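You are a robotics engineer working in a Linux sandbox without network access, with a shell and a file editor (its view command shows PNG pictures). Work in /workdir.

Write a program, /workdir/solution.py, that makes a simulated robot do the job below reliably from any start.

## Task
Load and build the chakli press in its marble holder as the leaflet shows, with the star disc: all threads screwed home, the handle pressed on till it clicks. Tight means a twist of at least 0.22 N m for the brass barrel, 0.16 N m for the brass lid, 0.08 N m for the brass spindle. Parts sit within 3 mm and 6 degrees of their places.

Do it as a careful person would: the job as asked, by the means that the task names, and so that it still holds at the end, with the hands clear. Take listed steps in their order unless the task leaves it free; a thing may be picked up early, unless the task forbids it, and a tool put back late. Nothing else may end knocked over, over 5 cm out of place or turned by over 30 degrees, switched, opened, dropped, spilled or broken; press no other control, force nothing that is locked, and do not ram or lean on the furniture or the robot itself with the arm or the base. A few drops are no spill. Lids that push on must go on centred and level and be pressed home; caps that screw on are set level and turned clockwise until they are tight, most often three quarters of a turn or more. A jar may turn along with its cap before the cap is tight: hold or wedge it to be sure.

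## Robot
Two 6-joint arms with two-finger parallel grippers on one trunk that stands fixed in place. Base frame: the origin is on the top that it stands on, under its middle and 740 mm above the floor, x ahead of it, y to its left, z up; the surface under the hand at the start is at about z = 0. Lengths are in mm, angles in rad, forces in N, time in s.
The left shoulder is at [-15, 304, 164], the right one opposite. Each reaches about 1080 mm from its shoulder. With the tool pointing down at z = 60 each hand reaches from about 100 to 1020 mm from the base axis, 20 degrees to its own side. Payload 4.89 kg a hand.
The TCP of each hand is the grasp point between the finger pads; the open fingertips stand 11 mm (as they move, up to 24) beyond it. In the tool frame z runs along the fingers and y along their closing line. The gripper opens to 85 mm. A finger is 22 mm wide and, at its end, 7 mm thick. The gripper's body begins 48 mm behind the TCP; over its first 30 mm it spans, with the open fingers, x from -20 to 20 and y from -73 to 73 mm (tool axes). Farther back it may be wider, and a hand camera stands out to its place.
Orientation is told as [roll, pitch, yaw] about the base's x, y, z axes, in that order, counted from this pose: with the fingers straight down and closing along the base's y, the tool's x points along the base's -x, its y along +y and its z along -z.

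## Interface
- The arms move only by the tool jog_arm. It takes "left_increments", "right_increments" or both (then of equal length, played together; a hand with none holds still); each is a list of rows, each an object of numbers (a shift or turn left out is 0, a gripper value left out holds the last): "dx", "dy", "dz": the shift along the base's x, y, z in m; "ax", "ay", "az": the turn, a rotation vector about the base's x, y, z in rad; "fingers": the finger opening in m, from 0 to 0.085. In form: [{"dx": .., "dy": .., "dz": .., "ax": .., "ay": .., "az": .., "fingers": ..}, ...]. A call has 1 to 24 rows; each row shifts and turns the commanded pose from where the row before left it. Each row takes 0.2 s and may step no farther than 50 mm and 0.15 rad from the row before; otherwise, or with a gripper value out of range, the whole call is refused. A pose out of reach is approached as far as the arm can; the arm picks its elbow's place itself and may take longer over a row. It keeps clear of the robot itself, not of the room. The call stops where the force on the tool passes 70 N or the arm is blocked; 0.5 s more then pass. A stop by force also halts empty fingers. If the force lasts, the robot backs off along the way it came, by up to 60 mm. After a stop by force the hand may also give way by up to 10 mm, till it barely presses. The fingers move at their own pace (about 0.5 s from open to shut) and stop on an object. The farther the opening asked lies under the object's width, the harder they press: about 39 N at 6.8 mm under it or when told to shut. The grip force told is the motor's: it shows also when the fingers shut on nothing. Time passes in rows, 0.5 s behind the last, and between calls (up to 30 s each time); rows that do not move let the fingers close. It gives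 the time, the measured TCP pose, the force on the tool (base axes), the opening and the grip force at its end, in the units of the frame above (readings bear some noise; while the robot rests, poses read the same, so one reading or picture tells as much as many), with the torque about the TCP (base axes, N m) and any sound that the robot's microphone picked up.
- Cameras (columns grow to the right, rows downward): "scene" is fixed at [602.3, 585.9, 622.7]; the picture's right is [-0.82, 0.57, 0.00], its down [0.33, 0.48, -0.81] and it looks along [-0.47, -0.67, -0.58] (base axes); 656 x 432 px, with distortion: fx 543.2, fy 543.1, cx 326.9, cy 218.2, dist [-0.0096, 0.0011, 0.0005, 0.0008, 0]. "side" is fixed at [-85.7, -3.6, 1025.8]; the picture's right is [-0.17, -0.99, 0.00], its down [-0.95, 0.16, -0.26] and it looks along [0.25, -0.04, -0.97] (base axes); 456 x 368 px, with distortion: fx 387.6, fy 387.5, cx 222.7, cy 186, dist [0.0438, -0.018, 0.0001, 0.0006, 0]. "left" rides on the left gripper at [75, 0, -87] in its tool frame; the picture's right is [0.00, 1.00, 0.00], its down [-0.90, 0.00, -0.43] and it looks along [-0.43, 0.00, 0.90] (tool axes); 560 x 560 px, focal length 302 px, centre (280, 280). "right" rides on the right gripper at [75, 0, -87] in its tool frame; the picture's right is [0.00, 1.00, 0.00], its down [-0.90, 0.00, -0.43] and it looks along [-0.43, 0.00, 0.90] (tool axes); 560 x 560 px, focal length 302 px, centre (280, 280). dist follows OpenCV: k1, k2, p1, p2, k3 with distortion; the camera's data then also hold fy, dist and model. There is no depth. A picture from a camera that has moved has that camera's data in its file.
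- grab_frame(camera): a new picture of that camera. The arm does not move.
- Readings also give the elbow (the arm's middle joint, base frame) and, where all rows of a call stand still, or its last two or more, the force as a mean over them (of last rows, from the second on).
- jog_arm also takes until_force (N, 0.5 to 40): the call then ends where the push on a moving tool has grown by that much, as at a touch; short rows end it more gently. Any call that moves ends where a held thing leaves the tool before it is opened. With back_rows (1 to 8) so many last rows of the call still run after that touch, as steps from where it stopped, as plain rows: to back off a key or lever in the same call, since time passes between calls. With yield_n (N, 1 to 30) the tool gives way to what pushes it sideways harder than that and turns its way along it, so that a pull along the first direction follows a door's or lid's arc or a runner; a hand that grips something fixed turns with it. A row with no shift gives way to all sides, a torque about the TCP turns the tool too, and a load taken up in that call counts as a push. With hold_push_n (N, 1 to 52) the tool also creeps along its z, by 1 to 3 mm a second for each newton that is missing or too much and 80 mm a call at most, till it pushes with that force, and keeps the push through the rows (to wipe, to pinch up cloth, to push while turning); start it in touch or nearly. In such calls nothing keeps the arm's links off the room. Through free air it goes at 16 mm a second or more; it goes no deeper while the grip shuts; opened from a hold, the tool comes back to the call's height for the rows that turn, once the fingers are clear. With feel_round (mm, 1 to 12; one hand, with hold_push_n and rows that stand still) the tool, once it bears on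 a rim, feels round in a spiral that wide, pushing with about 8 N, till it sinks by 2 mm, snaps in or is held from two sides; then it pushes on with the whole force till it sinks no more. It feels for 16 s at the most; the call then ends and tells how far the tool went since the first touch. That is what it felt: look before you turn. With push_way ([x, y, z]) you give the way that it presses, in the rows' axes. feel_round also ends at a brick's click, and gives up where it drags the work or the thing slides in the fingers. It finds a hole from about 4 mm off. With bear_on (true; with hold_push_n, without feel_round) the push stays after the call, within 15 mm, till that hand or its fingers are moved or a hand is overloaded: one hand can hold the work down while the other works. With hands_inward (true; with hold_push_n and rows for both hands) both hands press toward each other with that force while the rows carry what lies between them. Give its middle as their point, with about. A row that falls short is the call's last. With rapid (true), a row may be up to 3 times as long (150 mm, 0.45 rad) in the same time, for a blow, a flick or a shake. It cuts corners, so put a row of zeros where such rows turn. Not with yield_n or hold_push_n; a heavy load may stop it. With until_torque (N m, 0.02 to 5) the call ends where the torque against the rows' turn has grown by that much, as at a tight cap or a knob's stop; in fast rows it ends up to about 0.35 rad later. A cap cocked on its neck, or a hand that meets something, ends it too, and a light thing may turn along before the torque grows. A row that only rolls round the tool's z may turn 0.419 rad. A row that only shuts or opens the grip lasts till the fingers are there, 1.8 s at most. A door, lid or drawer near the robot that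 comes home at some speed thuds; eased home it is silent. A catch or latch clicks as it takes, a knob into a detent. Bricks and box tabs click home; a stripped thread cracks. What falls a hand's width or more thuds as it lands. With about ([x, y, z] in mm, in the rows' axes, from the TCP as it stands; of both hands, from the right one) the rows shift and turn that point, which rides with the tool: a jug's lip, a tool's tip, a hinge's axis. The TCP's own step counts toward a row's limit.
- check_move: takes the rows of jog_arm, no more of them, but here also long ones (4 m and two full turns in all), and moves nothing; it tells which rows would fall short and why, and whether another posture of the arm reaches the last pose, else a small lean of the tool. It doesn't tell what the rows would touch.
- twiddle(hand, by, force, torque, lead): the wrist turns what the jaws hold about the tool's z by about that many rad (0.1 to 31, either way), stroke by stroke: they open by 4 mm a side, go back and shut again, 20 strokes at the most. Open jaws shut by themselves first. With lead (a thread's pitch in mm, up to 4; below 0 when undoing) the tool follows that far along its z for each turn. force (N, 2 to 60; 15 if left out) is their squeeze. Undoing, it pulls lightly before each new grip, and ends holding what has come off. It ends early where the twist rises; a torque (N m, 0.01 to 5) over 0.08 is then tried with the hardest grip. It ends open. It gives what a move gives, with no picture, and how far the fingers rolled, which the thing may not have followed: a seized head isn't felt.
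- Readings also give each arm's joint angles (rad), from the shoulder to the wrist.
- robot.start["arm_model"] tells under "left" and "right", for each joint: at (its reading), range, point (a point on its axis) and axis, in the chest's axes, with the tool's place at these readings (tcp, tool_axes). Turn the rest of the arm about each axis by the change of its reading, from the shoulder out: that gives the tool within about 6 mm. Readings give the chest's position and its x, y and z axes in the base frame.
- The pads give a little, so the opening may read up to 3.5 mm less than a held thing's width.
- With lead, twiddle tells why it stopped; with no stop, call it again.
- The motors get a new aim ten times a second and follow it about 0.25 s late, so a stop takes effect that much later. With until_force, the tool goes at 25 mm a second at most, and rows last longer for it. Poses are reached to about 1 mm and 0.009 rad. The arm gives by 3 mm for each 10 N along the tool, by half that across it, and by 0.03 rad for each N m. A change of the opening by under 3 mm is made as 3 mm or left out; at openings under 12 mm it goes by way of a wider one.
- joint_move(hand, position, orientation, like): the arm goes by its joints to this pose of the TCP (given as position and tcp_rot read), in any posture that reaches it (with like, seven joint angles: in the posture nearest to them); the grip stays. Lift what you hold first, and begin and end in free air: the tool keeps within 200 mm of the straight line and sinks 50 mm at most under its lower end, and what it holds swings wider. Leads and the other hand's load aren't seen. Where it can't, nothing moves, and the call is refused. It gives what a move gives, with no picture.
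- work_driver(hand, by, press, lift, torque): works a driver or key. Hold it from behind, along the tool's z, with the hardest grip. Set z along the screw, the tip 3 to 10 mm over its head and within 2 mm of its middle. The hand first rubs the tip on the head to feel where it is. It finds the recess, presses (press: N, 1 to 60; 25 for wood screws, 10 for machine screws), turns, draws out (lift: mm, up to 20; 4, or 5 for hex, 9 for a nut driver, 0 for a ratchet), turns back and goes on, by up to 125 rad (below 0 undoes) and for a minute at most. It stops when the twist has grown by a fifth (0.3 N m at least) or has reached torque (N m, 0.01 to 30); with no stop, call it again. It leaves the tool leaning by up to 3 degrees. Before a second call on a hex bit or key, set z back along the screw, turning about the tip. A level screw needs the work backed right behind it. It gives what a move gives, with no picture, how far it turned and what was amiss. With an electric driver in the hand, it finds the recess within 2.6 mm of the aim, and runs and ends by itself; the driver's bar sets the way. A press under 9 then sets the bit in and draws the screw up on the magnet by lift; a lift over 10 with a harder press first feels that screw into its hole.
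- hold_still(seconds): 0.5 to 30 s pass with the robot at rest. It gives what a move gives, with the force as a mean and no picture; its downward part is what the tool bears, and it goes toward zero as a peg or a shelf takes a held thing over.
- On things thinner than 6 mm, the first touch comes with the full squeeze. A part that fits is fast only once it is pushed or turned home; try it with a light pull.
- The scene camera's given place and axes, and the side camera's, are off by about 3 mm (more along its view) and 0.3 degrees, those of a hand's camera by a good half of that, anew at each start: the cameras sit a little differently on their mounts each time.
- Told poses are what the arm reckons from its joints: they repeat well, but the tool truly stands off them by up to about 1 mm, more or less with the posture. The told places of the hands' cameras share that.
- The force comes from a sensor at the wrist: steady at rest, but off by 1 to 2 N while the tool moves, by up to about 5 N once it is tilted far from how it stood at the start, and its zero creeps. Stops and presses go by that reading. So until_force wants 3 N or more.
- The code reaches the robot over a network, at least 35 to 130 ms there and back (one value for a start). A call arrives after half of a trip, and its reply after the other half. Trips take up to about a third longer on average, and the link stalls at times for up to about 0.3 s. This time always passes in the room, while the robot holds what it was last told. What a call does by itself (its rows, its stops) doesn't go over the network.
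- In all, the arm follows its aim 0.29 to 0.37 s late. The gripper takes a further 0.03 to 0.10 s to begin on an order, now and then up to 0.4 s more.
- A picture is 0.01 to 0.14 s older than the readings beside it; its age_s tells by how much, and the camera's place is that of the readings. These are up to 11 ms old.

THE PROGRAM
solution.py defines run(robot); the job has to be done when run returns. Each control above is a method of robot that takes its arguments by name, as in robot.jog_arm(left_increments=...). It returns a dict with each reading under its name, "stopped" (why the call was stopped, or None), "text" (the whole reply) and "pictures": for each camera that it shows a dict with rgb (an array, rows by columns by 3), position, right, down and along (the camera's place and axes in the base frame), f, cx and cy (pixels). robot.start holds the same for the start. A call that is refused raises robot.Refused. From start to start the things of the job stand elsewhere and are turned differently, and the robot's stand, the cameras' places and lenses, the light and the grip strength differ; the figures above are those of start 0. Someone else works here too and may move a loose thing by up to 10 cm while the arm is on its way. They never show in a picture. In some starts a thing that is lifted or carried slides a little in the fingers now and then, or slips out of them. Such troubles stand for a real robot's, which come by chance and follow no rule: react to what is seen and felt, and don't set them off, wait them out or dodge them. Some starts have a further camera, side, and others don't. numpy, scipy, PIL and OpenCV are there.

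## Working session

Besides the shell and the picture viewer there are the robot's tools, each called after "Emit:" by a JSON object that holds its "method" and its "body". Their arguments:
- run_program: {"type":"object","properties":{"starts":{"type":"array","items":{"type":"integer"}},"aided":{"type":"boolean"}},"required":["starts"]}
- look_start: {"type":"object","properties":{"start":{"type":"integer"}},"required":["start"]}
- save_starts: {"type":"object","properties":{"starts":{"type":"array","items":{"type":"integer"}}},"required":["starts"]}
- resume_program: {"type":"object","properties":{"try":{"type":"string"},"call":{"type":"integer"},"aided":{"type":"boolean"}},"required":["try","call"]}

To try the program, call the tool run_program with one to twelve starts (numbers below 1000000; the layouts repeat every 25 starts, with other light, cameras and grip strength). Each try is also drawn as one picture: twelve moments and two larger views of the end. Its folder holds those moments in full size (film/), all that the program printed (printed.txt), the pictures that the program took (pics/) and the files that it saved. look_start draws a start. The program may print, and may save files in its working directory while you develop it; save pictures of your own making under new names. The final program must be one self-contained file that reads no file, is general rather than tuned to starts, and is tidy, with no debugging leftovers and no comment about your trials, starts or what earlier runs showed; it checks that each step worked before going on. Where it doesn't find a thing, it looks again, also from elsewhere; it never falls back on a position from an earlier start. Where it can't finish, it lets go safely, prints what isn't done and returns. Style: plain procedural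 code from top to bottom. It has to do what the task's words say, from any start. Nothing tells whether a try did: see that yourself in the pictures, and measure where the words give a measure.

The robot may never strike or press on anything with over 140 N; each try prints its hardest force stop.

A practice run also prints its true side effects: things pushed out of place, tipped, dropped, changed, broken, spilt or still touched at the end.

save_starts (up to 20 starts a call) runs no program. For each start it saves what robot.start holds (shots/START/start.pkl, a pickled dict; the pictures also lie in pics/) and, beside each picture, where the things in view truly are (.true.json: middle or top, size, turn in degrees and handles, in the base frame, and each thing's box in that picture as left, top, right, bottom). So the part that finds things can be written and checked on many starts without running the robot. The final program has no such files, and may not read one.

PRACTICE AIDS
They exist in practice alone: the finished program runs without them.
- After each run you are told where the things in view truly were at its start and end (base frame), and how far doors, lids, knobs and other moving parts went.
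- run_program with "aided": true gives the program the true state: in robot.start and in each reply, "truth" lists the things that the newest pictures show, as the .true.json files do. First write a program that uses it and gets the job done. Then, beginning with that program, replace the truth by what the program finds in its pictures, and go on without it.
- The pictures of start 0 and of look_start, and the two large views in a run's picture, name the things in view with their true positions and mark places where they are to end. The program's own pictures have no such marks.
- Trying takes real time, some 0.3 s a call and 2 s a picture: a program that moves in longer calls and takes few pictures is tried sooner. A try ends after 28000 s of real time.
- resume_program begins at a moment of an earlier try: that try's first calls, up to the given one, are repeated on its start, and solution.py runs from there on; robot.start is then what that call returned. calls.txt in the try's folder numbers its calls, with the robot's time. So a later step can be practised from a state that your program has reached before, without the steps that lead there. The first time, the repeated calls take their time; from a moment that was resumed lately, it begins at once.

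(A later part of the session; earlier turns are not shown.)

Emit:
{"method": "run_program", "body": {"starts": [77,78,79,80,81,82,83,84,85,86,87,88]}}

```text
start 77: the program ran to its end; ended at 723 s after 455 calls; force stops 0; side effects: none; picture: runs/041_start77/film.png
truly, at the start (base frame, mm): marble holder middle [173.0, 17.0, 11.0], turned -101.0 degrees; brass ring middle [223.0, 288.0, 13.0], turned -97.0 degrees; star disc middle [110.0, 260.0, 15.0], turned -97.0 degrees; chilled dough log middle [264.0, -184.0, 32.0], turned -92.0 degrees; brass piston middle [187.0, -181.0, 16.0], turned -92.0 degrees; brass barrel middle [212.0, 202.0, 47.0], turned -97.0 degrees; brass lid middle [181.0, -271.0, 16.0], turned -92.0 degrees; brass spindle middle [261.0, -277.0, 45.0], turned -92.0 degrees; wooden handle middle [108.0, -226.0, 13.0], turned -92.0 degrees; press leaflet middle [442.0, -11.0, 133.0], turned -90.0 degrees; spindle tray middle [187.0, -229.0, 13.0], turned -92.0 degrees
truly, at the end (base frame, mm): marble holder middle [172.0, 16.0, 11.0], turned -101.0 degrees; brass ring middle [172.0, 16.0, 23.0], turned -103.0 degrees; chilled dough log middle [172.0, 15.0, 47.0], turned -93.0 degrees; brass piston middle [172.0, 16.0, 87.0], turned -93.0 degrees; brass barrel middle [172.0, 16.0, 61.0], turned -110.0 degrees; brass lid middle [172.0, 16.0, 106.0], turned -55.0 degrees; brass spindle middle [172.0, 16.0, 145.0], turned -92.0 degrees; wooden handle middle [172.0, 16.0, 183.0], turned -101.0 degrees; press leaflet middle [442.0, -11.0, 133.0], turned -90.0 degrees; ribbon disc middle [78.0, 208.0, 15.0], turned -97.0 degrees; disc tray middle [156.0, 254.0, 7.0], turned -97.0 degrees; spindle tray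 middle [187.0, -229.0, 13.0], turned -92.0 degrees; sev disc middle [92.0, 318.0, 15.0], turned -97.0 degrees
ring: fingertips came down to 31.7 mm, its top belongs at 32 mm
disc: fingertips came down to 18.8 mm, its top belongs at 19 mm
barrel: tightened with 0.37 N m
barrel: fingertips came down to 104.1 mm, its top belongs at 104 mm
piston: fingertips came down to 99.6 mm, its top belongs at 99 mm
lid: tightened with 0.39 N m
lid: fingertips came down to 117.7 mm, its top belongs at 118 mm
spindle: tightened with 0.36 N m
spindle: fingertips came down to 185.7 mm, its top belongs at 186 mm
handle: fingertips came down to 191.7 mm, its top belongs at 192 mm
The press is loaded and built.

start 78: the program ran to its end; ended at 706 s after 451 calls; force stops 0; side effects: none; picture: runs/041_start78/film.png
truly, at the start (base frame, mm): marble holder middle [139.0, 5.0, 11.0], turned -84.0 degrees; brass ring middle [172.0, 270.0, 13.0], turned -91.0 degrees; star disc middle [62.0, 230.0, 15.0], turned -91.0 degrees; chilled dough log middle [214.0, -189.0, 32.0], turned -96.0 degrees; brass piston middle [137.0, -181.0, 16.0], turned -96.0 degrees; brass barrel middle [170.0, 183.0, 47.0], turned -91.0 degrees; brass lid middle [124.0, -270.0, 16.0], turned -96.0 degrees; brass spindle middle [203.0, -282.0, 45.0], turned -96.0 degrees; wooden handle middle [54.0, -220.0, 13.0], turned -96.0 degrees; press leaflet middle [393.0, 0.0, 133.0], turned -93.0 degrees; spindle tray middle [134.0, -229.0, 13.0], turned -96.0 degrees
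truly, at the end (base frame, mm): marble holder middle [140.0, 5.0, 11.0], turned -84.0 degrees; brass ring middle [140.0, 5.0, 23.0], turned -86.0 degrees; star disc middle [140.0, 5.0, 18.0], turned -94.0 degrees; chilled dough log middle [139.0, 5.0, 47.0], turned -99.0 degrees; brass piston middle [140.0, 5.0, 87.0], turned -100.0 degrees; brass barrel middle [140.0, 5.0, 61.0], turned -103.0 degrees; brass lid middle [140.0, 5.0, 106.0], turned -138.0 degrees; brass spindle middle [140.0, 5.0, 145.0], turned -96.0 degrees; wooden handle middle [140.0, 5.0, 183.0], turned -84.0 degrees; press leaflet middle [393.0, 0.0, 133.0], turned -93.0 degrees; ribbon disc middle [36.0, 176.0, 15.0], turned -91.0 degrees; disc tray middle [109.0, 229.0, 7.0], turned -91.0 degrees; spindle tray middle [134.0, -229.0, 13.0], turned -96.0 degrees; sev disc middle [39.0, 286.0, 15.0], turned -91.0 degrees
ring: fingertips came down to 31.8 mm, its top belongs at 32 mm
disc: fingertips came down to 18.8 mm, its top belongs at 19 mm
barrel: tightened with 0.36 N m
barrel: fingertips came down to 104.1 mm, its top belongs at 104 mm
piston: fingertips came down to 99.7 mm, its top belongs at 99 mm
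lid: tightened with 0.45 N m
lid: fingertips came down to 118.1 mm, its top belongs at 118 mm
spindle: tightened with 0.22 N m
spindle: fingertips came down to 186.1 mm, its top belongs at 186 mm
handle: fingertips came down to 192.0 mm, its top belongs at 192 mm
The press is loaded and built.

start 79: the program ran to its end; ended at 677 s after 439 calls; force stops 0; side effects: none; picture: runs/041_start79/film.png
truly, at the start (base frame, mm): marble holder middle [150.0, -6.0, 11.0], turned -91.0 degrees; brass ring middle [180.0, 269.0, 13.0], turned -90.0 degrees; star disc middle [71.0, 227.0, 15.0], turned -90.0 degrees; chilled dough log middle [210.0, -179.0, 32.0], turned -94.0 degrees; brass piston middle [133.0, -174.0, 16.0], turned -94.0 degrees; brass barrel middle [180.0, 182.0, 47.0], turned -90.0 degrees; brass lid middle [124.0, -263.0, 16.0], turned -94.0 degrees; brass spindle middle [204.0, -272.0, 45.0], turned -94.0 degrees; wooden handle middle [52.0, -216.0, 13.0], turned -94.0 degrees; press leaflet middle [411.0, 31.0, 133.0], turned -86.0 degrees; spindle tray middle [132.0, -222.0, 13.0], turned -94.0 degrees
truly, at the end (base frame, mm): marble holder middle [151.0, -5.0, 11.0], turned -91.0 degrees; brass ring middle [151.0, -5.0, 23.0], turned -93.0 degrees; star disc middle [151.0, -5.0, 18.0], turned -95.0 degrees; chilled dough log middle [151.0, -5.0, 47.0], turned -96.0 degrees; brass piston middle [150.0, -5.0, 87.0], turned -102.0 degrees; brass barrel middle [151.0, -5.0, 61.0], turned -103.0 degrees; brass lid middle [151.0, -5.0, 106.0], turned -133.0 degrees; brass spindle middle [151.0, -5.0, 145.0], turned -94.0 degrees; wooden handle middle [151.0, -5.0, 183.0], turned -90.0 degrees; press leaflet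 middle [411.0, 31.0, 133.0], turned -86.0 degrees; ribbon disc middle [46.0, 172.0, 15.0], turned -90.0 degrees; spindle tray middle [132.0, -222.0, 13.0], turned -94.0 degrees; disc tray middle [118.0, 227.0, 7.0], turned -90.0 degrees; sev disc middle [46.0, 282.0, 15.0], turned -90.0 degrees
ring: fingertips came down to 31.8 mm, its top belongs at 32 mm
disc: fingertips came down to 18.6 mm, its top belongs at 19 mm
barrel: tightened with 0.43 N m
barrel: fingertips came down to 103.8 mm, its top belongs at 104 mm
piston: fingertips came down to 100.6 mm, its top belongs at 99 mm
lid: tightened with 0.29 N m
lid: fingertips came down to 117.8 mm, its top belongs at 118 mm
spindle: tightened with 0.28 N m
spindle: fingertips came down to 186.1 mm, its top belongs at 186 mm
handle: fingertips came down to 191.8 mm, its top belongs at 192 mm
The press is loaded and built.

start 80: the program ran to its end; ended at 686 s after 448 calls; force stops 0; side effects: none; picture: runs/041_start80/film.png
truly, at the start (base frame, mm): marble holder middle [174.0, -14.0, 11.0], turned -111.0 degrees; brass ring middle [235.0, 267.0, 13.0], turned -86.0 degrees; star disc middle [130.0, 217.0, 15.0], turned -86.0 degrees; chilled dough log middle [238.0, -172.0, 32.0], turned -85.0 degrees; brass piston middle [161.0, -178.0, 16.0], turned -85.0 degrees; brass barrel middle [242.0, 180.0, 47.0], turned -86.0 degrees; brass lid middle [165.0, -268.0, 16.0], turned -85.0 degrees; brass spindle middle [245.0, -265.0, 45.0], turned -85.0 degrees; wooden handle middle [87.0, -232.0, 13.0], turned -85.0 degrees; press leaflet middle [480.0, -27.0, 133.0], turned -95.0 degrees; spindle tray middle [167.0, -226.0, 13.0], turned -85.0 degrees
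truly, at the end (base frame, mm): marble holder middle [174.0, -14.0, 11.0], turned -112.0 degrees; brass ring middle [174.0, -14.0, 23.0], turned -114.0 degrees; star disc middle [174.0, -15.0, 18.0], turned -87.0 degrees; chilled dough log middle [175.0, -14.0, 47.0], turned -84.0 degrees; brass piston middle [174.0, -15.0, 87.0], turned -84.0 degrees; brass barrel middle [174.0, -14.0, 61.0], turned -98.0 degrees; brass lid middle [174.0, -14.0, 106.0], turned -87.0 degrees; brass spindle middle [174.0, -14.0, 145.0], turned -86.0 degrees; wooden handle middle [174.0, -14.0, 183.0], turned -112.0 degrees; ribbon disc middle [109.0, 160.0, 15.0], turned -86.0 degrees; spindle tray middle [167.0, -226.0, 13.0], turned -85.0 degrees; press leaflet middle [480.0, -27.0, 133.0], turned -95.0 degrees; disc tray middle [176.0, 220.0, 7.0], turned -86.0 degrees; sev disc middle [101.0, 270.0, 15.0], turned -86.0 degrees
ring: fingertips came down to 32.7 mm, its top belongs at 32 mm
disc: fingertips came down to 19.6 mm, its top belongs at 19 mm
barrel: tightened with 0.36 N m
barrel: fingertips came down to 104.8 mm, its top belongs at 104 mm
piston: fingertips came down to 100.0 mm, its top belongs at 99 mm
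lid: tightened with 0.36 N m
lid: fingertips came down to 118.6 mm, its top belongs at 118 mm
spindle: tightened with 0.36 N m
spindle: fingertips came down to 186.7 mm, its top belongs at 186 mm
handle: fingertips came down to 192.9 mm, its top belongs at 192 mm
The press is loaded and built.

start 81: the program ran to its end; ended at 692 s after 442 calls; force stops 0; side effects: none; picture: runs/041_start81/film.png
truly, at the start (base frame, mm): marble holder middle [146.0, 22.0, 11.0], turned -73.0 degrees; brass ring middle [169.0, 289.0, 13.0], turned -88.0 degrees; star disc middle [62.0, 243.0, 15.0], turned -88.0 degrees; chilled dough log middle [177.0, -167.0, 32.0], turned -80.0 degrees; brass piston middle [102.0, -181.0, 16.0], turned -80.0 degrees; brass barrel middle [172.0, 202.0, 47.0], turned -88.0 degrees; brass lid middle [114.0, -270.0, 16.0], turned -80.0 degrees; brass spindle middle [194.0, -259.0, 45.0], turned -80.0 degrees; wooden handle middle [33.0, -241.0, 13.0], turned -80.0 degrees; press leaflet middle [437.0, -6.0, 133.0], turned -99.0 degrees; spindle tray middle [112.0, -227.0, 13.0], turned -80.0 degrees
truly, at the end (base frame, mm): marble holder middle [146.0, 21.0, 11.0], turned -73.0 degrees; brass ring middle [146.0, 21.0, 23.0], turned -75.0 degrees; star disc middle [145.0, 21.0, 18.0], turned -91.0 degrees; chilled dough log middle [146.0, 21.0, 47.0], turned -77.0 degrees; brass piston middle [146.0, 22.0, 87.0], turned -77.0 degrees; brass barrel middle [146.0, 21.0, 61.0], turned -100.0 degrees; brass lid middle [146.0, 21.0, 106.0], turned -41.0 degrees; brass spindle middle [146.0, 21.0, 145.0], turned -78.0 degrees; wooden handle middle [146.0, 21.0, 183.0], turned -73.0 degrees; ribbon disc middle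 [39.0, 188.0, 15.0], turned -88.0 degrees; press leaflet middle [437.0, -6.0, 133.0], turned -99.0 degrees; disc tray middle [109.0, 245.0, 7.0], turned -88.0 degrees; spindle tray middle [112.0, -228.0, 13.0], turned -80.0 degrees; sev disc middle [35.0, 298.0, 15.0], turned -88.0 degrees
ring: fingertips came down to 32.3 mm, its top belongs at 32 mm
disc: fingertips came down to 19.2 mm, its top belongs at 19 mm
barrel: tightened with 0.37 N m
barrel: fingertips came down to 104.3 mm, its top belongs at 104 mm
piston: fingertips came down to 99.7 mm, its top belongs at 99 mm
lid: tightened with 0.31 N m
lid: fingertips came down to 117.9 mm, its top belongs at 118 mm
spindle: tightened with 0.17 N m
spindle: fingertips came down to 186.1 mm, its top belongs at 186 mm
handle: fingertips came down to 192.3 mm, its top belongs at 192 mm
The press is loaded and built.

start 82: the program ran to its end; ended at 767 s after 512 calls; force stops 0; side effects: none; picture: runs/041_start82/film.png
truly, at the start (base frame, mm): marble holder middle [146.0, 2.0, 11.0], turned -89.0 degrees; brass ring middle [172.0, 279.0, 13.0], turned -94.0 degrees; star disc middle [61.0, 244.0, 15.0], turned -94.0 degrees; chilled dough log middle [202.0, -170.0, 32.0], turned -78.0 degrees; brass piston middle [127.0, -186.0, 16.0], turned -78.0 degrees; brass barrel middle [167.0, 193.0, 47.0], turned -94.0 degrees; brass lid middle [143.0, -275.0, 16.0], turned -78.0 degrees; brass spindle middle [222.0, -261.0, 45.0], turned -78.0 degrees; wooden handle middle [61.0, -249.0, 13.0], turned -78.0 degrees; press leaflet middle [406.0, 23.0, 133.0], turned -93.0 degrees; spindle tray middle [139.0, -232.0, 13.0], turned -78.0 degrees
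truly, at the end (base frame, mm): marble holder middle [147.0, 2.0, 11.0], turned -90.0 degrees; brass ring middle [147.0, 2.0, 23.0], turned -90.0 degrees; star disc middle [147.0, 2.0, 18.0], turned -96.0 degrees; chilled dough log middle [148.0, 1.0, 47.0], turned -78.0 degrees; brass piston middle [148.0, 2.0, 87.0], turned -77.0 degrees; brass barrel middle [147.0, 2.0, 61.0], turned -104.0 degrees; brass lid middle [147.0, 2.0, 106.0], turned -53.0 degrees; brass spindle middle [147.0, 2.0, 145.0], turned -77.0 degrees; wooden handle middle [147.0, 2.0, 183.0], turned -89.0 degrees; press leaflet middle [406.0, 23.0, 133.0], turned -93.0 degrees; ribbon disc middle [33.0, 191.0, 15.0], turned -94.0 degrees; spindle tray middle [140.0, -228.0, 13.0], turned -78.0 degrees; disc tray middle [108.0, 241.0, 7.0], turned -94.0 degrees; sev disc middle [39.0, 301.0, 15.0], turned -94.0 degrees
ring: fingertips came down to 32.4 mm, its top belongs at 32 mm
disc: fingertips came down to 19.2 mm, its top belongs at 19 mm
barrel: tightened with 0.44 N m
barrel: fingertips came down to 104.3 mm, its top belongs at 104 mm
piston: fingertips came down to 99.9 mm, its top belongs at 99 mm
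lid: tightened with 0.29 N m
lid: fingertips came down to 118.2 mm, its top belongs at 118 mm
spindle: tightened with 0.20 N m
spindle: fingertips came down to 186.2 mm, its top belongs at 186 mm
handle: fingertips came down to 192.1 mm, its top belongs at 192 mm
The press is loaded and built.

start 83: the program ran to its end; ended at 730 s after 470 calls; force stops 0; side effects: none; picture: runs/041_start83/film.png
truly, at the start (base frame, mm): marble holder middle [152.0, -25.0, 11.0], turned -94.0 degrees; brass ring middle [180.0, 269.0, 13.0], turned -90.0 degrees; star disc middle [71.0, 227.0, 15.0], turned -90.0 degrees; chilled dough log middle [188.0, -169.0, 32.0], turned -84.0 degrees; brass piston middle [111.0, -177.0, 16.0], turned -84.0 degrees; brass barrel middle [180.0, 182.0, 47.0], turned -90.0 degrees; brass lid middle [117.0, -267.0, 16.0], turned -84.0 degrees; brass spindle middle [197.0, -262.0, 45.0], turned -84.0 degrees; wooden handle middle [38.0, -232.0, 13.0], turned -84.0 degrees; press leaflet middle [402.0, 3.0, 133.0], turned -96.0 degrees; spindle tray middle [118.0, -224.0, 13.0], turned -84.0 degrees
truly, at the end (base frame, mm): marble holder middle [152.0, -25.0, 11.0], turned -95.0 degrees; brass ring middle [152.0, -26.0, 23.0], turned -96.0 degrees; star disc middle [151.0, -25.0, 18.0], turned -89.0 degrees; chilled dough log middle [153.0, -25.0, 47.0], turned -82.0 degrees; brass piston middle [152.0, -26.0, 87.0], turned -74.0 degrees; brass barrel middle [152.0, -26.0, 61.0], turned -102.0 degrees; brass lid middle [152.0, -26.0, 106.0], turned -41.0 degrees; brass spindle middle [152.0, -26.0, 145.0], turned -75.0 degrees; wooden handle middle [152.0, -26.0, 183.0], turned -95.0 degrees; press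 leaflet middle [402.0, 3.0, 133.0], turned -96.0 degrees; spindle tray middle [118.0, -224.0, 13.0], turned -84.0 degrees; ribbon disc middle [46.0, 172.0, 15.0], turned -90.0 degrees; disc tray middle [118.0, 227.0, 7.0], turned -90.0 degrees; sev disc middle [46.0, 282.0, 15.0], turned -90.0 degrees
ring: fingertips came down to 31.8 mm, its top belongs at 32 mm
disc: fingertips came down to 18.6 mm, its top belongs at 19 mm
barrel: tightened with 0.37 N m
barrel: fingertips came down to 104.0 mm, its top belongs at 104 mm
piston: fingertips came down to 100.2 mm, its top belongs at 99 mm
lid: tightened with 0.47 N m
lid: fingertips came down to 117.9 mm, its top belongs at 118 mm
spindle: tightened with 0.18 N m
spindle: fingertips came down to 186.0 mm, its top belongs at 186 mm
handle: fingertips came down to 192.0 mm, its top belongs at 192 mm
The press is loaded and built.

start 84: the program ran to its end; ended at 742 s after 513 calls; force stops 0; side effects: none; picture: runs/041_start84/film.png
truly, at the start (base frame, mm): marble holder middle [136.0, 11.0, 11.0], turned -92.0 degrees; brass ring middle [187.0, 266.0, 13.0], turned -89.0 degrees; star disc middle [78.0, 223.0, 15.0], turned -89.0 degrees; chilled dough log middle [197.0, -171.0, 32.0], turned -91.0 degrees; brass piston middle [120.0, -169.0, 16.0], turned -91.0 degrees; brass barrel middle [188.0, 179.0, 47.0], turned -89.0 degrees; brass lid middle [115.0, -259.0, 16.0], turned -91.0 degrees; brass spindle middle [195.0, -264.0, 45.0], turned -91.0 degrees; wooden handle middle [41.0, -215.0, 13.0], turned -91.0 degrees; press leaflet middle [400.0, 6.0, 133.0], turned -92.0 degrees; spindle tray middle [121.0, -217.0, 13.0], turned -91.0 degrees
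truly, at the end (base frame, mm): marble holder middle [137.0, 12.0, 11.0], turned -93.0 degrees; brass ring middle [137.0, 11.0, 23.0], turned -95.0 degrees; star disc middle [137.0, 11.0, 18.0], turned -166.0 degrees; chilled dough log middle [137.0, 11.0, 47.0], turned -92.0 degrees; brass piston middle [137.0, 11.0, 87.0], turned -96.0 degrees; brass barrel middle [137.0, 11.0, 61.0], turned -101.0 degrees; brass lid middle [137.0, 11.0, 106.0], turned -54.0 degrees; brass spindle middle [137.0, 11.0, 145.0], turned -107.0 degrees; wooden handle middle [137.0, 11.0, 183.0], turned -93.0 degrees; press leaflet middle [400.0, 6.0, 133.0], turned -92.0 degrees; ribbon disc middle [47.0, 195.0, 11.0], turned -94.0 degrees; disc tray middle [125.0, 224.0, 7.0], turned -89.0 degrees; spindle tray middle [121.0, -217.0, 13.0], turned -91.0 degrees; sev disc middle [52.0, 278.0, 15.0], turned -89.0 degrees
ring: fingertips came down to 32.3 mm, its top belongs at 32 mm
disc: fingertips came down to 19.2 mm, its top belongs at 19 mm
barrel: tightened with 0.37 N m
barrel: fingertips came down to 104.4 mm, its top belongs at 104 mm
piston: fingertips came down to 100.0 mm, its top belongs at 99 mm
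lid: tightened with 0.32 N m
lid: fingertips came down to 118.2 mm, its top belongs at 118 mm
spindle: tightened with 0.25 N m
spindle: fingertips came down to 186.3 mm, its top belongs at 186 mm
handle: fingertips came down to 192.4 mm, its top belongs at 192 mm
The press is loaded and built.

start 85: the program ran to its end; ended at 679 s after 442 calls; force stops 0; side effects: none; picture: runs/041_start85/film.png
truly, at the start (base frame, mm): marble holder middle [182.0, 9.0, 11.0], turned -70.0 degrees; brass ring middle [229.0, 273.0, 13.0], turned -86.0 degrees; star disc middle [123.0, 224.0, 15.0], turned -86.0 degrees; chilled dough log middle [264.0, -173.0, 32.0], turned -90.0 degrees; brass piston middle [187.0, -173.0, 16.0], turned -90.0 degrees; brass barrel middle [235.0, 186.0, 47.0], turned -86.0 degrees; brass lid middle [184.0, -263.0, 16.0], turned -90.0 degrees; brass spindle middle [264.0, -266.0, 45.0], turned -90.0 degrees; wooden handle middle [109.0, -222.0, 13.0], turned -90.0 degrees; press leaflet middle [458.0, 7.0, 133.0], turned -87.0 degrees; spindle tray middle [189.0, -221.0, 13.0], turned -90.0 degrees
truly, at the end (base frame, mm): marble holder middle [182.0, 9.0, 11.0], turned -71.0 degrees; brass ring middle [183.0, 9.0, 23.0], turned -72.0 degrees; star disc middle [183.0, 10.0, 18.0], turned -82.0 degrees; chilled dough log middle [183.0, 10.0, 47.0], turned -88.0 degrees; brass piston middle [183.0, 9.0, 87.0], turned -98.0 degrees; brass barrel middle [183.0, 9.0, 61.0], turned -98.0 degrees; brass lid middle [183.0, 9.0, 106.0], turned -90.0 degrees; brass spindle middle [183.0, 9.0, 145.0], turned -83.0 degrees; wooden handle middle [183.0, 9.0, 183.0], turned -71.0 degrees; ribbon disc middle [102.0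, 168.0, 15.0], turned -86.0 degrees; press leaflet middle [458.0, 7.0, 133.0], turned -87.0 degrees; disc tray middle [170.0, 227.0, 7.0], turned -86.0 degrees; spindle tray middle [189.0, -221.0, 13.0], turned -90.0 degrees; sev disc middle [95.0, 278.0, 15.0], turned -86.0 degrees
ring: fingertips came down to 32.0 mm, its top belongs at 32 mm
disc: fingertips came down to 19.1 mm, its top belongs at 19 mm
barrel: tightened with 0.45 N m
barrel: fingertips came down to 104.4 mm, its top belongs at 104 mm
piston: fingertips came down to 100.1 mm, its top belongs at 99 mm
lid: tightened with 0.42 N m
lid: fingertips came down to 118.0 mm, its top belongs at 118 mm
spindle: tightened with 0.19 N m
spindle: fingertips came down to 186.0 mm, its top belongs at 186 mm
handle: fingertips came down to 192.2 mm, its top belongs at 192 mm
The press is loaded and built.

start 86: the program ran to its end; ended at 670 s after 446 calls; force stops 0; side effects: none; picture: runs/041_start86/film.png
truly, at the start (base frame, mm): marble holder middle [179.0, 1.0, 11.0], turned -109.0 degrees; brass ring middle [220.0, 281.0, 13.0], turned -89.0 degrees; star disc middle [112.0, 237.0, 15.0], turned -89.0 degrees; chilled dough log middle [263.0, -175.0, 32.0], turned -94.0 degrees; brass piston middle [186.0, -169.0, 16.0], turned -94.0 degrees; brass barrel middle [222.0, 194.0, 47.0], turned -89.0 degrees; brass lid middle [176.0, -258.0, 16.0], turned -94.0 degrees; brass spindle middle [256.0, -267.0, 45.0], turned -94.0 degrees; wooden handle middle [105.0, -211.0, 13.0], turned -94.0 degrees; press leaflet middle [481.0, -17.0, 133.0], turned -94.0 degrees; spindle tray middle [184.0, -217.0, 13.0], turned -94.0 degrees
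truly, at the end (base frame, mm): marble holder middle [179.0, 1.0, 11.0], turned -110.0 degrees; brass ring middle [180.0, 1.0, 23.0], turned -110.0 degrees; star disc middle [180.0, 0.0, 18.0], turned -89.0 degrees; chilled dough log middle [180.0, 0.0, 47.0], turned -94.0 degrees; brass piston middle [180.0, 0.0, 87.0], turned -98.0 degrees; brass barrel middle [180.0, 1.0, 61.0], turned -100.0 degrees; brass lid middle [180.0, 1.0, 106.0], turned -135.0 degrees; brass spindle middle [180.0, 1.0, 145.0], turned -93.0 degrees; wooden handle middle [180.0, 1.0, 183.0], turned -109.0 degrees; ribbon disc middle [88.0, 181.0, 15.0], turned -89.0 degrees; press leaflet middle [481.0, -17.0, 133.0], turned -94.0 degrees; spindle tray middle [184.0, -217.0, 13.0], turned -94.0 degrees; disc tray middle [159.0, 238.0, 7.0], turned -89.0 degrees; sev disc middle [86.0, 291.0, 15.0], turned -89.0 degrees
ring: fingertips came down to 31.8 mm, its top belongs at 32 mm
disc: fingertips came down to 18.9 mm, its top belongs at 19 mm
barrel: tightened with 0.40 N m
barrel: fingertips came down to 104.0 mm, its top belongs at 104 mm
piston: fingertips came down to 100.4 mm, its top belongs at 99 mm
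lid: tightened with 0.46 N m
lid: fingertips came down to 118.3 mm, its top belongs at 118 mm
spindle: tightened with 0.18 N m
spindle: fingertips came down to 186.2 mm, its top belongs at 186 mm
handle: fingertips came down to 192.3 mm, its top belongs at 192 mm
The press is loaded and built.

start 87: the program ran to its end; ended at 716 s after 462 calls; force stops 0; side effects: none; picture: runs/041_start87/film.png
truly, at the start (base frame, mm): marble holder middle [151.0, -10.0, 11.0], turned -100.0 degrees; brass ring middle [166.0, 287.0, 13.0], turned -84.0 degrees; star disc middle [62.0, 234.0, 15.0], turned -84.0 degrees; chilled dough log middle [196.0, -185.0, 32.0], turned -87.0 degrees; brass piston middle [120.0, -190.0, 16.0], turned -87.0 degrees; brass barrel middle [175.0, 200.0, 47.0], turned -84.0 degrees; brass lid middle [122.0, -280.0, 16.0], turned -87.0 degrees; brass spindle middle [202.0, -278.0, 45.0], turned -87.0 degrees; wooden handle middle [45.0, -242.0, 13.0], turned -87.0 degrees; press leaflet middle [421.0, -19.0, 133.0], turned -85.0 degrees; spindle tray middle [124.0, -237.0, 13.0], turned -87.0 degrees
truly, at the end (base frame, mm): marble holder middle [152.0, -10.0, 11.0], turned -101.0 degrees; brass ring middle [152.0, -10.0, 23.0], turned -103.0 degrees; star disc middle [153.0, -10.0, 18.0], turned -85.0 degrees; chilled dough log middle [153.0, -10.0, 47.0], turned -85.0 degrees; brass piston middle [152.0, -11.0, 87.0], turned -87.0 degrees; brass barrel middle [152.0, -10.0, 61.0], turned -95.0 degrees; brass lid middle [152.0, -10.0, 106.0], turned -44.0 degrees; brass spindle middle [152.0, -10.0, 145.0], turned -88.0 degrees; wooden handle middle [152.0, -10.0, 183.0], turned -105.0 degrees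; press leaflet middle [421.0, -19.0, 133.0], turned -85.0 degrees; ribbon disc middle [43.0, 177.0, 15.0], turned -84.0 degrees; spindle tray middle [124.0, -237.0, 13.0], turned -87.0 degrees; disc tray middle [109.0, 239.0, 7.0], turned -84.0 degrees; sev disc middle [32.0, 286.0, 15.0], turned -84.0 degrees
ring: fingertips came down to 32.2 mm, its top belongs at 32 mm
disc: fingertips came down to 19.4 mm, its top belongs at 19 mm
barrel: tightened with 0.42 N m
barrel: fingertips came down to 104.4 mm, its top belongs at 104 mm
piston: fingertips came down to 99.9 mm, its top belongs at 99 mm
lid: tightened with 0.29 N m
lid: fingertips came down to 118.3 mm, its top belongs at 118 mm
spindle: tightened with 0.26 N m
spindle: fingertips came down to 186.3 mm, its top belongs at 186 mm
handle: fingertips came down to 192.3 mm, its top belongs at 192 mm
The press is loaded and built.

start 88: the program ran to its end; ended at 663 s after 443 calls; force stops 0; side effects: none; picture: runs/041_start88/film.png
truly, at the start (base frame, mm): marble holder middle [143.0, 15.0, 11.0], turned -103.0 degrees; brass ring middle [183.0, 269.0, 13.0], turned -92.0 degrees; star disc middle [72.0, 231.0, 15.0], turned -92.0 degrees; chilled dough log middle [197.0, -171.0, 32.0], turned -84.0 degrees; brass piston middle [120.0, -178.0, 16.0], turned -84.0 degrees; brass barrel middle [180.0, 182.0, 47.0], turned -92.0 degrees; brass lid middle [126.0, -268.0, 16.0], turned -84.0 degrees; brass spindle middle [206.0, -263.0, 45.0], turned -84.0 degrees; wooden handle middle [47.0, -233.0, 13.0], turned -84.0 degrees; press leaflet middle [430.0, -25.0, 133.0], turned -91.0 degrees; spindle tray middle [127.0, -226.0, 13.0], turned -84.0 degrees
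truly, at the end (base frame, mm): marble holder middle [143.0, 15.0, 11.0], turned -104.0 degrees; brass ring middle [143.0, 15.0, 23.0], turned -106.0 degrees; star disc middle [143.0, 15.0, 18.0], turned -96.0 degrees; chilled dough log middle [143.0, 15.0, 47.0], turned -84.0 degrees; brass piston middle [142.0, 15.0, 87.0], turned -82.0 degrees; brass barrel middle [143.0, 15.0, 61.0], turned -104.0 degrees; brass lid middle [143.0, 15.0, 106.0], turned -86.0 degrees; brass spindle middle [143.0, 15.0, 145.0], turned -84.0 degrees; wooden handle middle [143.0, 15.0, 183.0], turned -103.0 degrees; ribbon disc middle [45.0, 177.0, 15.0], turned -92.0 degrees; press leaflet middle [430.0, -25.0, 133.0], turned -91.0 degrees; disc tray middle [119.0, 229.0, 7.0], turned -92.0 degrees; spindle tray middle [127.0, -226.0, 13.0], turned -84.0 degrees; sev disc middle [49.0, 287.0, 15.0], turned -92.0 degrees
ring: fingertips came down to 31.9 mm, its top belongs at 32 mm
disc: fingertips came down to 18.9 mm, its top belongs at 19 mm
barrel: tightened with 0.36 N m
barrel: fingertips came down to 103.8 mm, its top belongs at 104 mm
piston: fingertips came down to 100.6 mm, its top belongs at 99 mm
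lid: tightened with 0.37 N m
lid: fingertips came down to 118.0 mm, its top belongs at 118 mm
spindle: tightened with 0.31 N m
spindle: fingertips came down to 186.0 mm, its top belongs at 186 mm
handle: fingertips came down to 192.0 mm, its top belongs at 192 mm
The press is loaded and built.
```

```bash
cd /workdir && cp solution.py final_v1.py && ls runs/041_start84 && head -5 runs/041_start84/calls.txt | cut -c1-300; for s in 77 78 79 80 81 82 83 84 85 86 87 88; do echo "-- $s"; grep -E "left the tool|thud|leant|crack" runs/041_start$s/calls.txt | cut -c1-200; done
```

```text
calls.txt
film
film.png
pics
printed.txt
solution.py
1 1.7 s jog_arm
2 3.6 s jog_arm
3 6.8 s jog_arm
4 9.7 s jog_arm
5 11.6 s jog_arm
-- 77
-- 78
-- 79
-- 80
-- 81
-- 82
-- 83
-- 84
-- 85
-- 86
-- 87
-- 88
```

View /workdir/runs/041_start84/film.png

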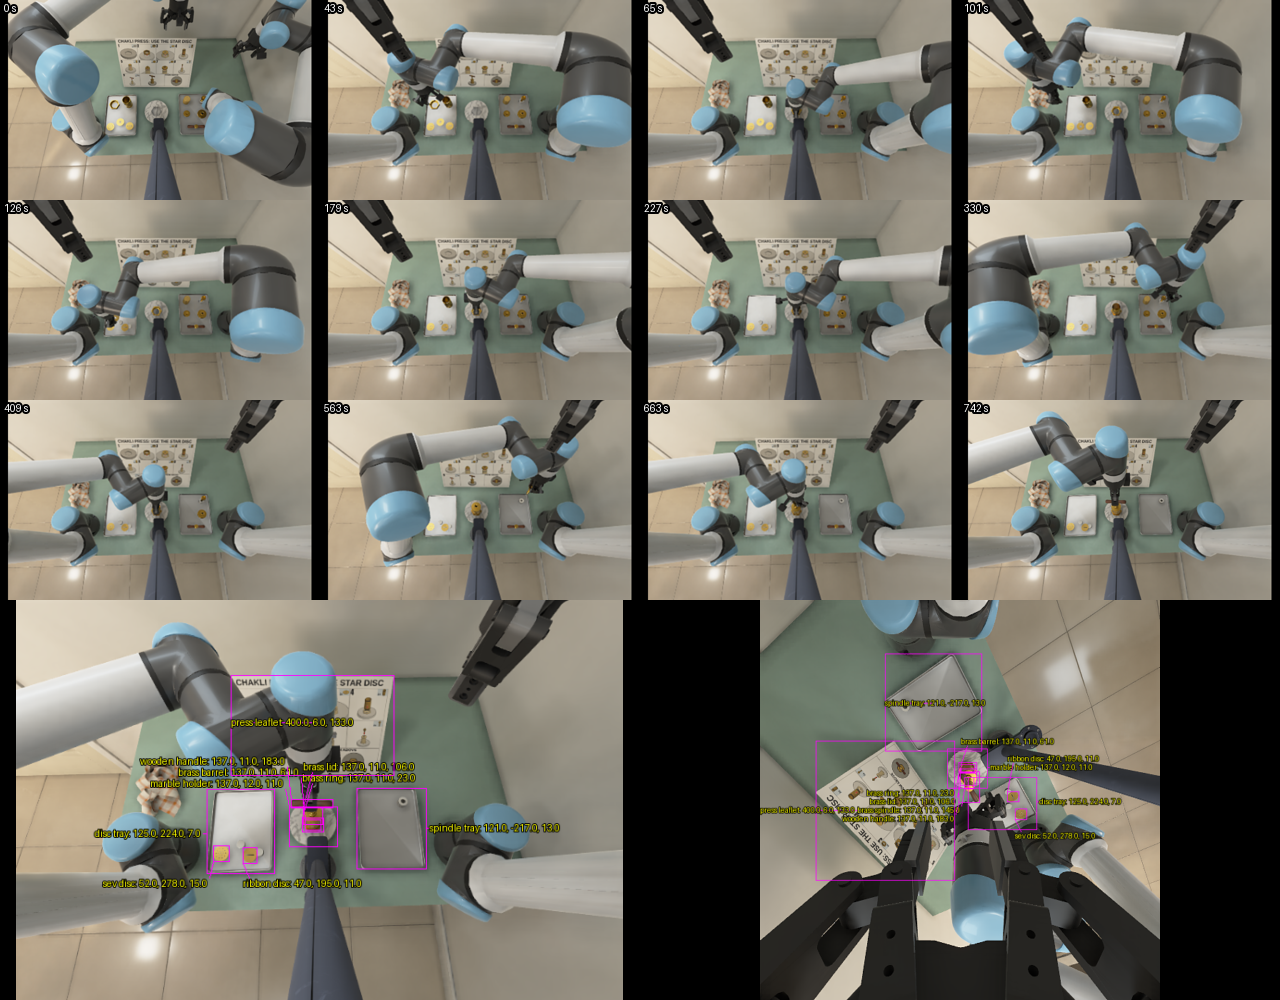

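```bash
cd /workdir && ls runs/041_start84/pics | grep png | head -40 | tr '\n' ' '; grep grab runs/041_start84/calls.txt | head -32 | tr '\n' ';'; cat mont.py
```

```text
000_left.png 000_right.png 000_scene.png 000_side.png 012_right.png 016_right.png 018_right.png 022_right.png 025_right.png 031_right.png 035_right.png 037_right.png 041_right.png 045_right.png 050_right.png 052_right.png 070_right.png 074_right.png 076_right.png 081_right.png 085_right.png 095_right.png 100_right.png 102_right.png 104_right.png 110_right.png 137_right.png 141_right.png 143_right.png 145_right.png 150_right.png 153_right.png 158_right.png 160_right.png 175_right.png 178_right.png 180_right.png 184_right.png 188_right.png 192_right.png 10 18.3 s grab_frame;13 19.8 s grab_frame;15 24.1 s grab_frame;18 32.4 s grab_frame;20 36.5 s grab_frame;25 46.0 s grab_frame;28 48.4 s grab_frame;30 49.8 s grab_frame;34 52.6 s grab_frame;37 56.0 s grab_frame;41 60.1 s grab_frame;43 61.9 s grab_frame;57 83.8 s grab_frame;61 85.8 s grab_frame;63 87.1 s grab_frame;67 89.8 s grab_frame;71 93.7 s grab_frame;79 101.4 s grab_frame;84 103.7 s grab_frame;86 105.1 s grab_frame;88 106.5 s grab_frame;92 113.1 s grab_frame;115 146.1 s grab_frame;119 148.1 s grab_frame;121 149.5 s grab_frame;123 150.9 s grab_frame;127 154.0 s grab_frame;130 157.1 s grab_frame;134 160.9 s grab_frame;136 162.7 s grab_frame;149 181.7 s grab_frame;152 183.4 s grab_frame;import sys,cv2,numpy as np
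def mont(files,cols,out,scale=1.0):
    ims=[cv2.imread(f) if isinstance(f,str) else f for f in files]
    h=max(i.shape[0] for i in ims); w=max(i.shape[1] for i in ims)
    rows=(len(ims)+cols-1)//cols
    M=np.zeros((rows*h,cols*w,3),np.uint8)
    for k,i in enumerate(ims):
        M[(k//cols)*h:(k//cols)*h+i.shape[0],(k%cols)*w:(k%cols)*w+i.shape[1]]=i
    if scale!=1: M=cv2.resize(M,None,fx=scale,fy=scale,interpolation=cv2.INTER_CUBIC if scale>1 else cv2.INTER_AREA)
    cv2.imwrite(out,M)
if __name__=='__main__':
    mont(sys.argv[4:],int(sys.argv[2]),sys.argv[1],float(sys.argv[3]))
```

```bash
cd /workdir && P=runs/041_start84/pics; python3 mont.py v/m.png 4 0.6 $P/{070,074,081,085,095,100,102,104,110,137,141,145}_right.png
```

```text
(no output)
```

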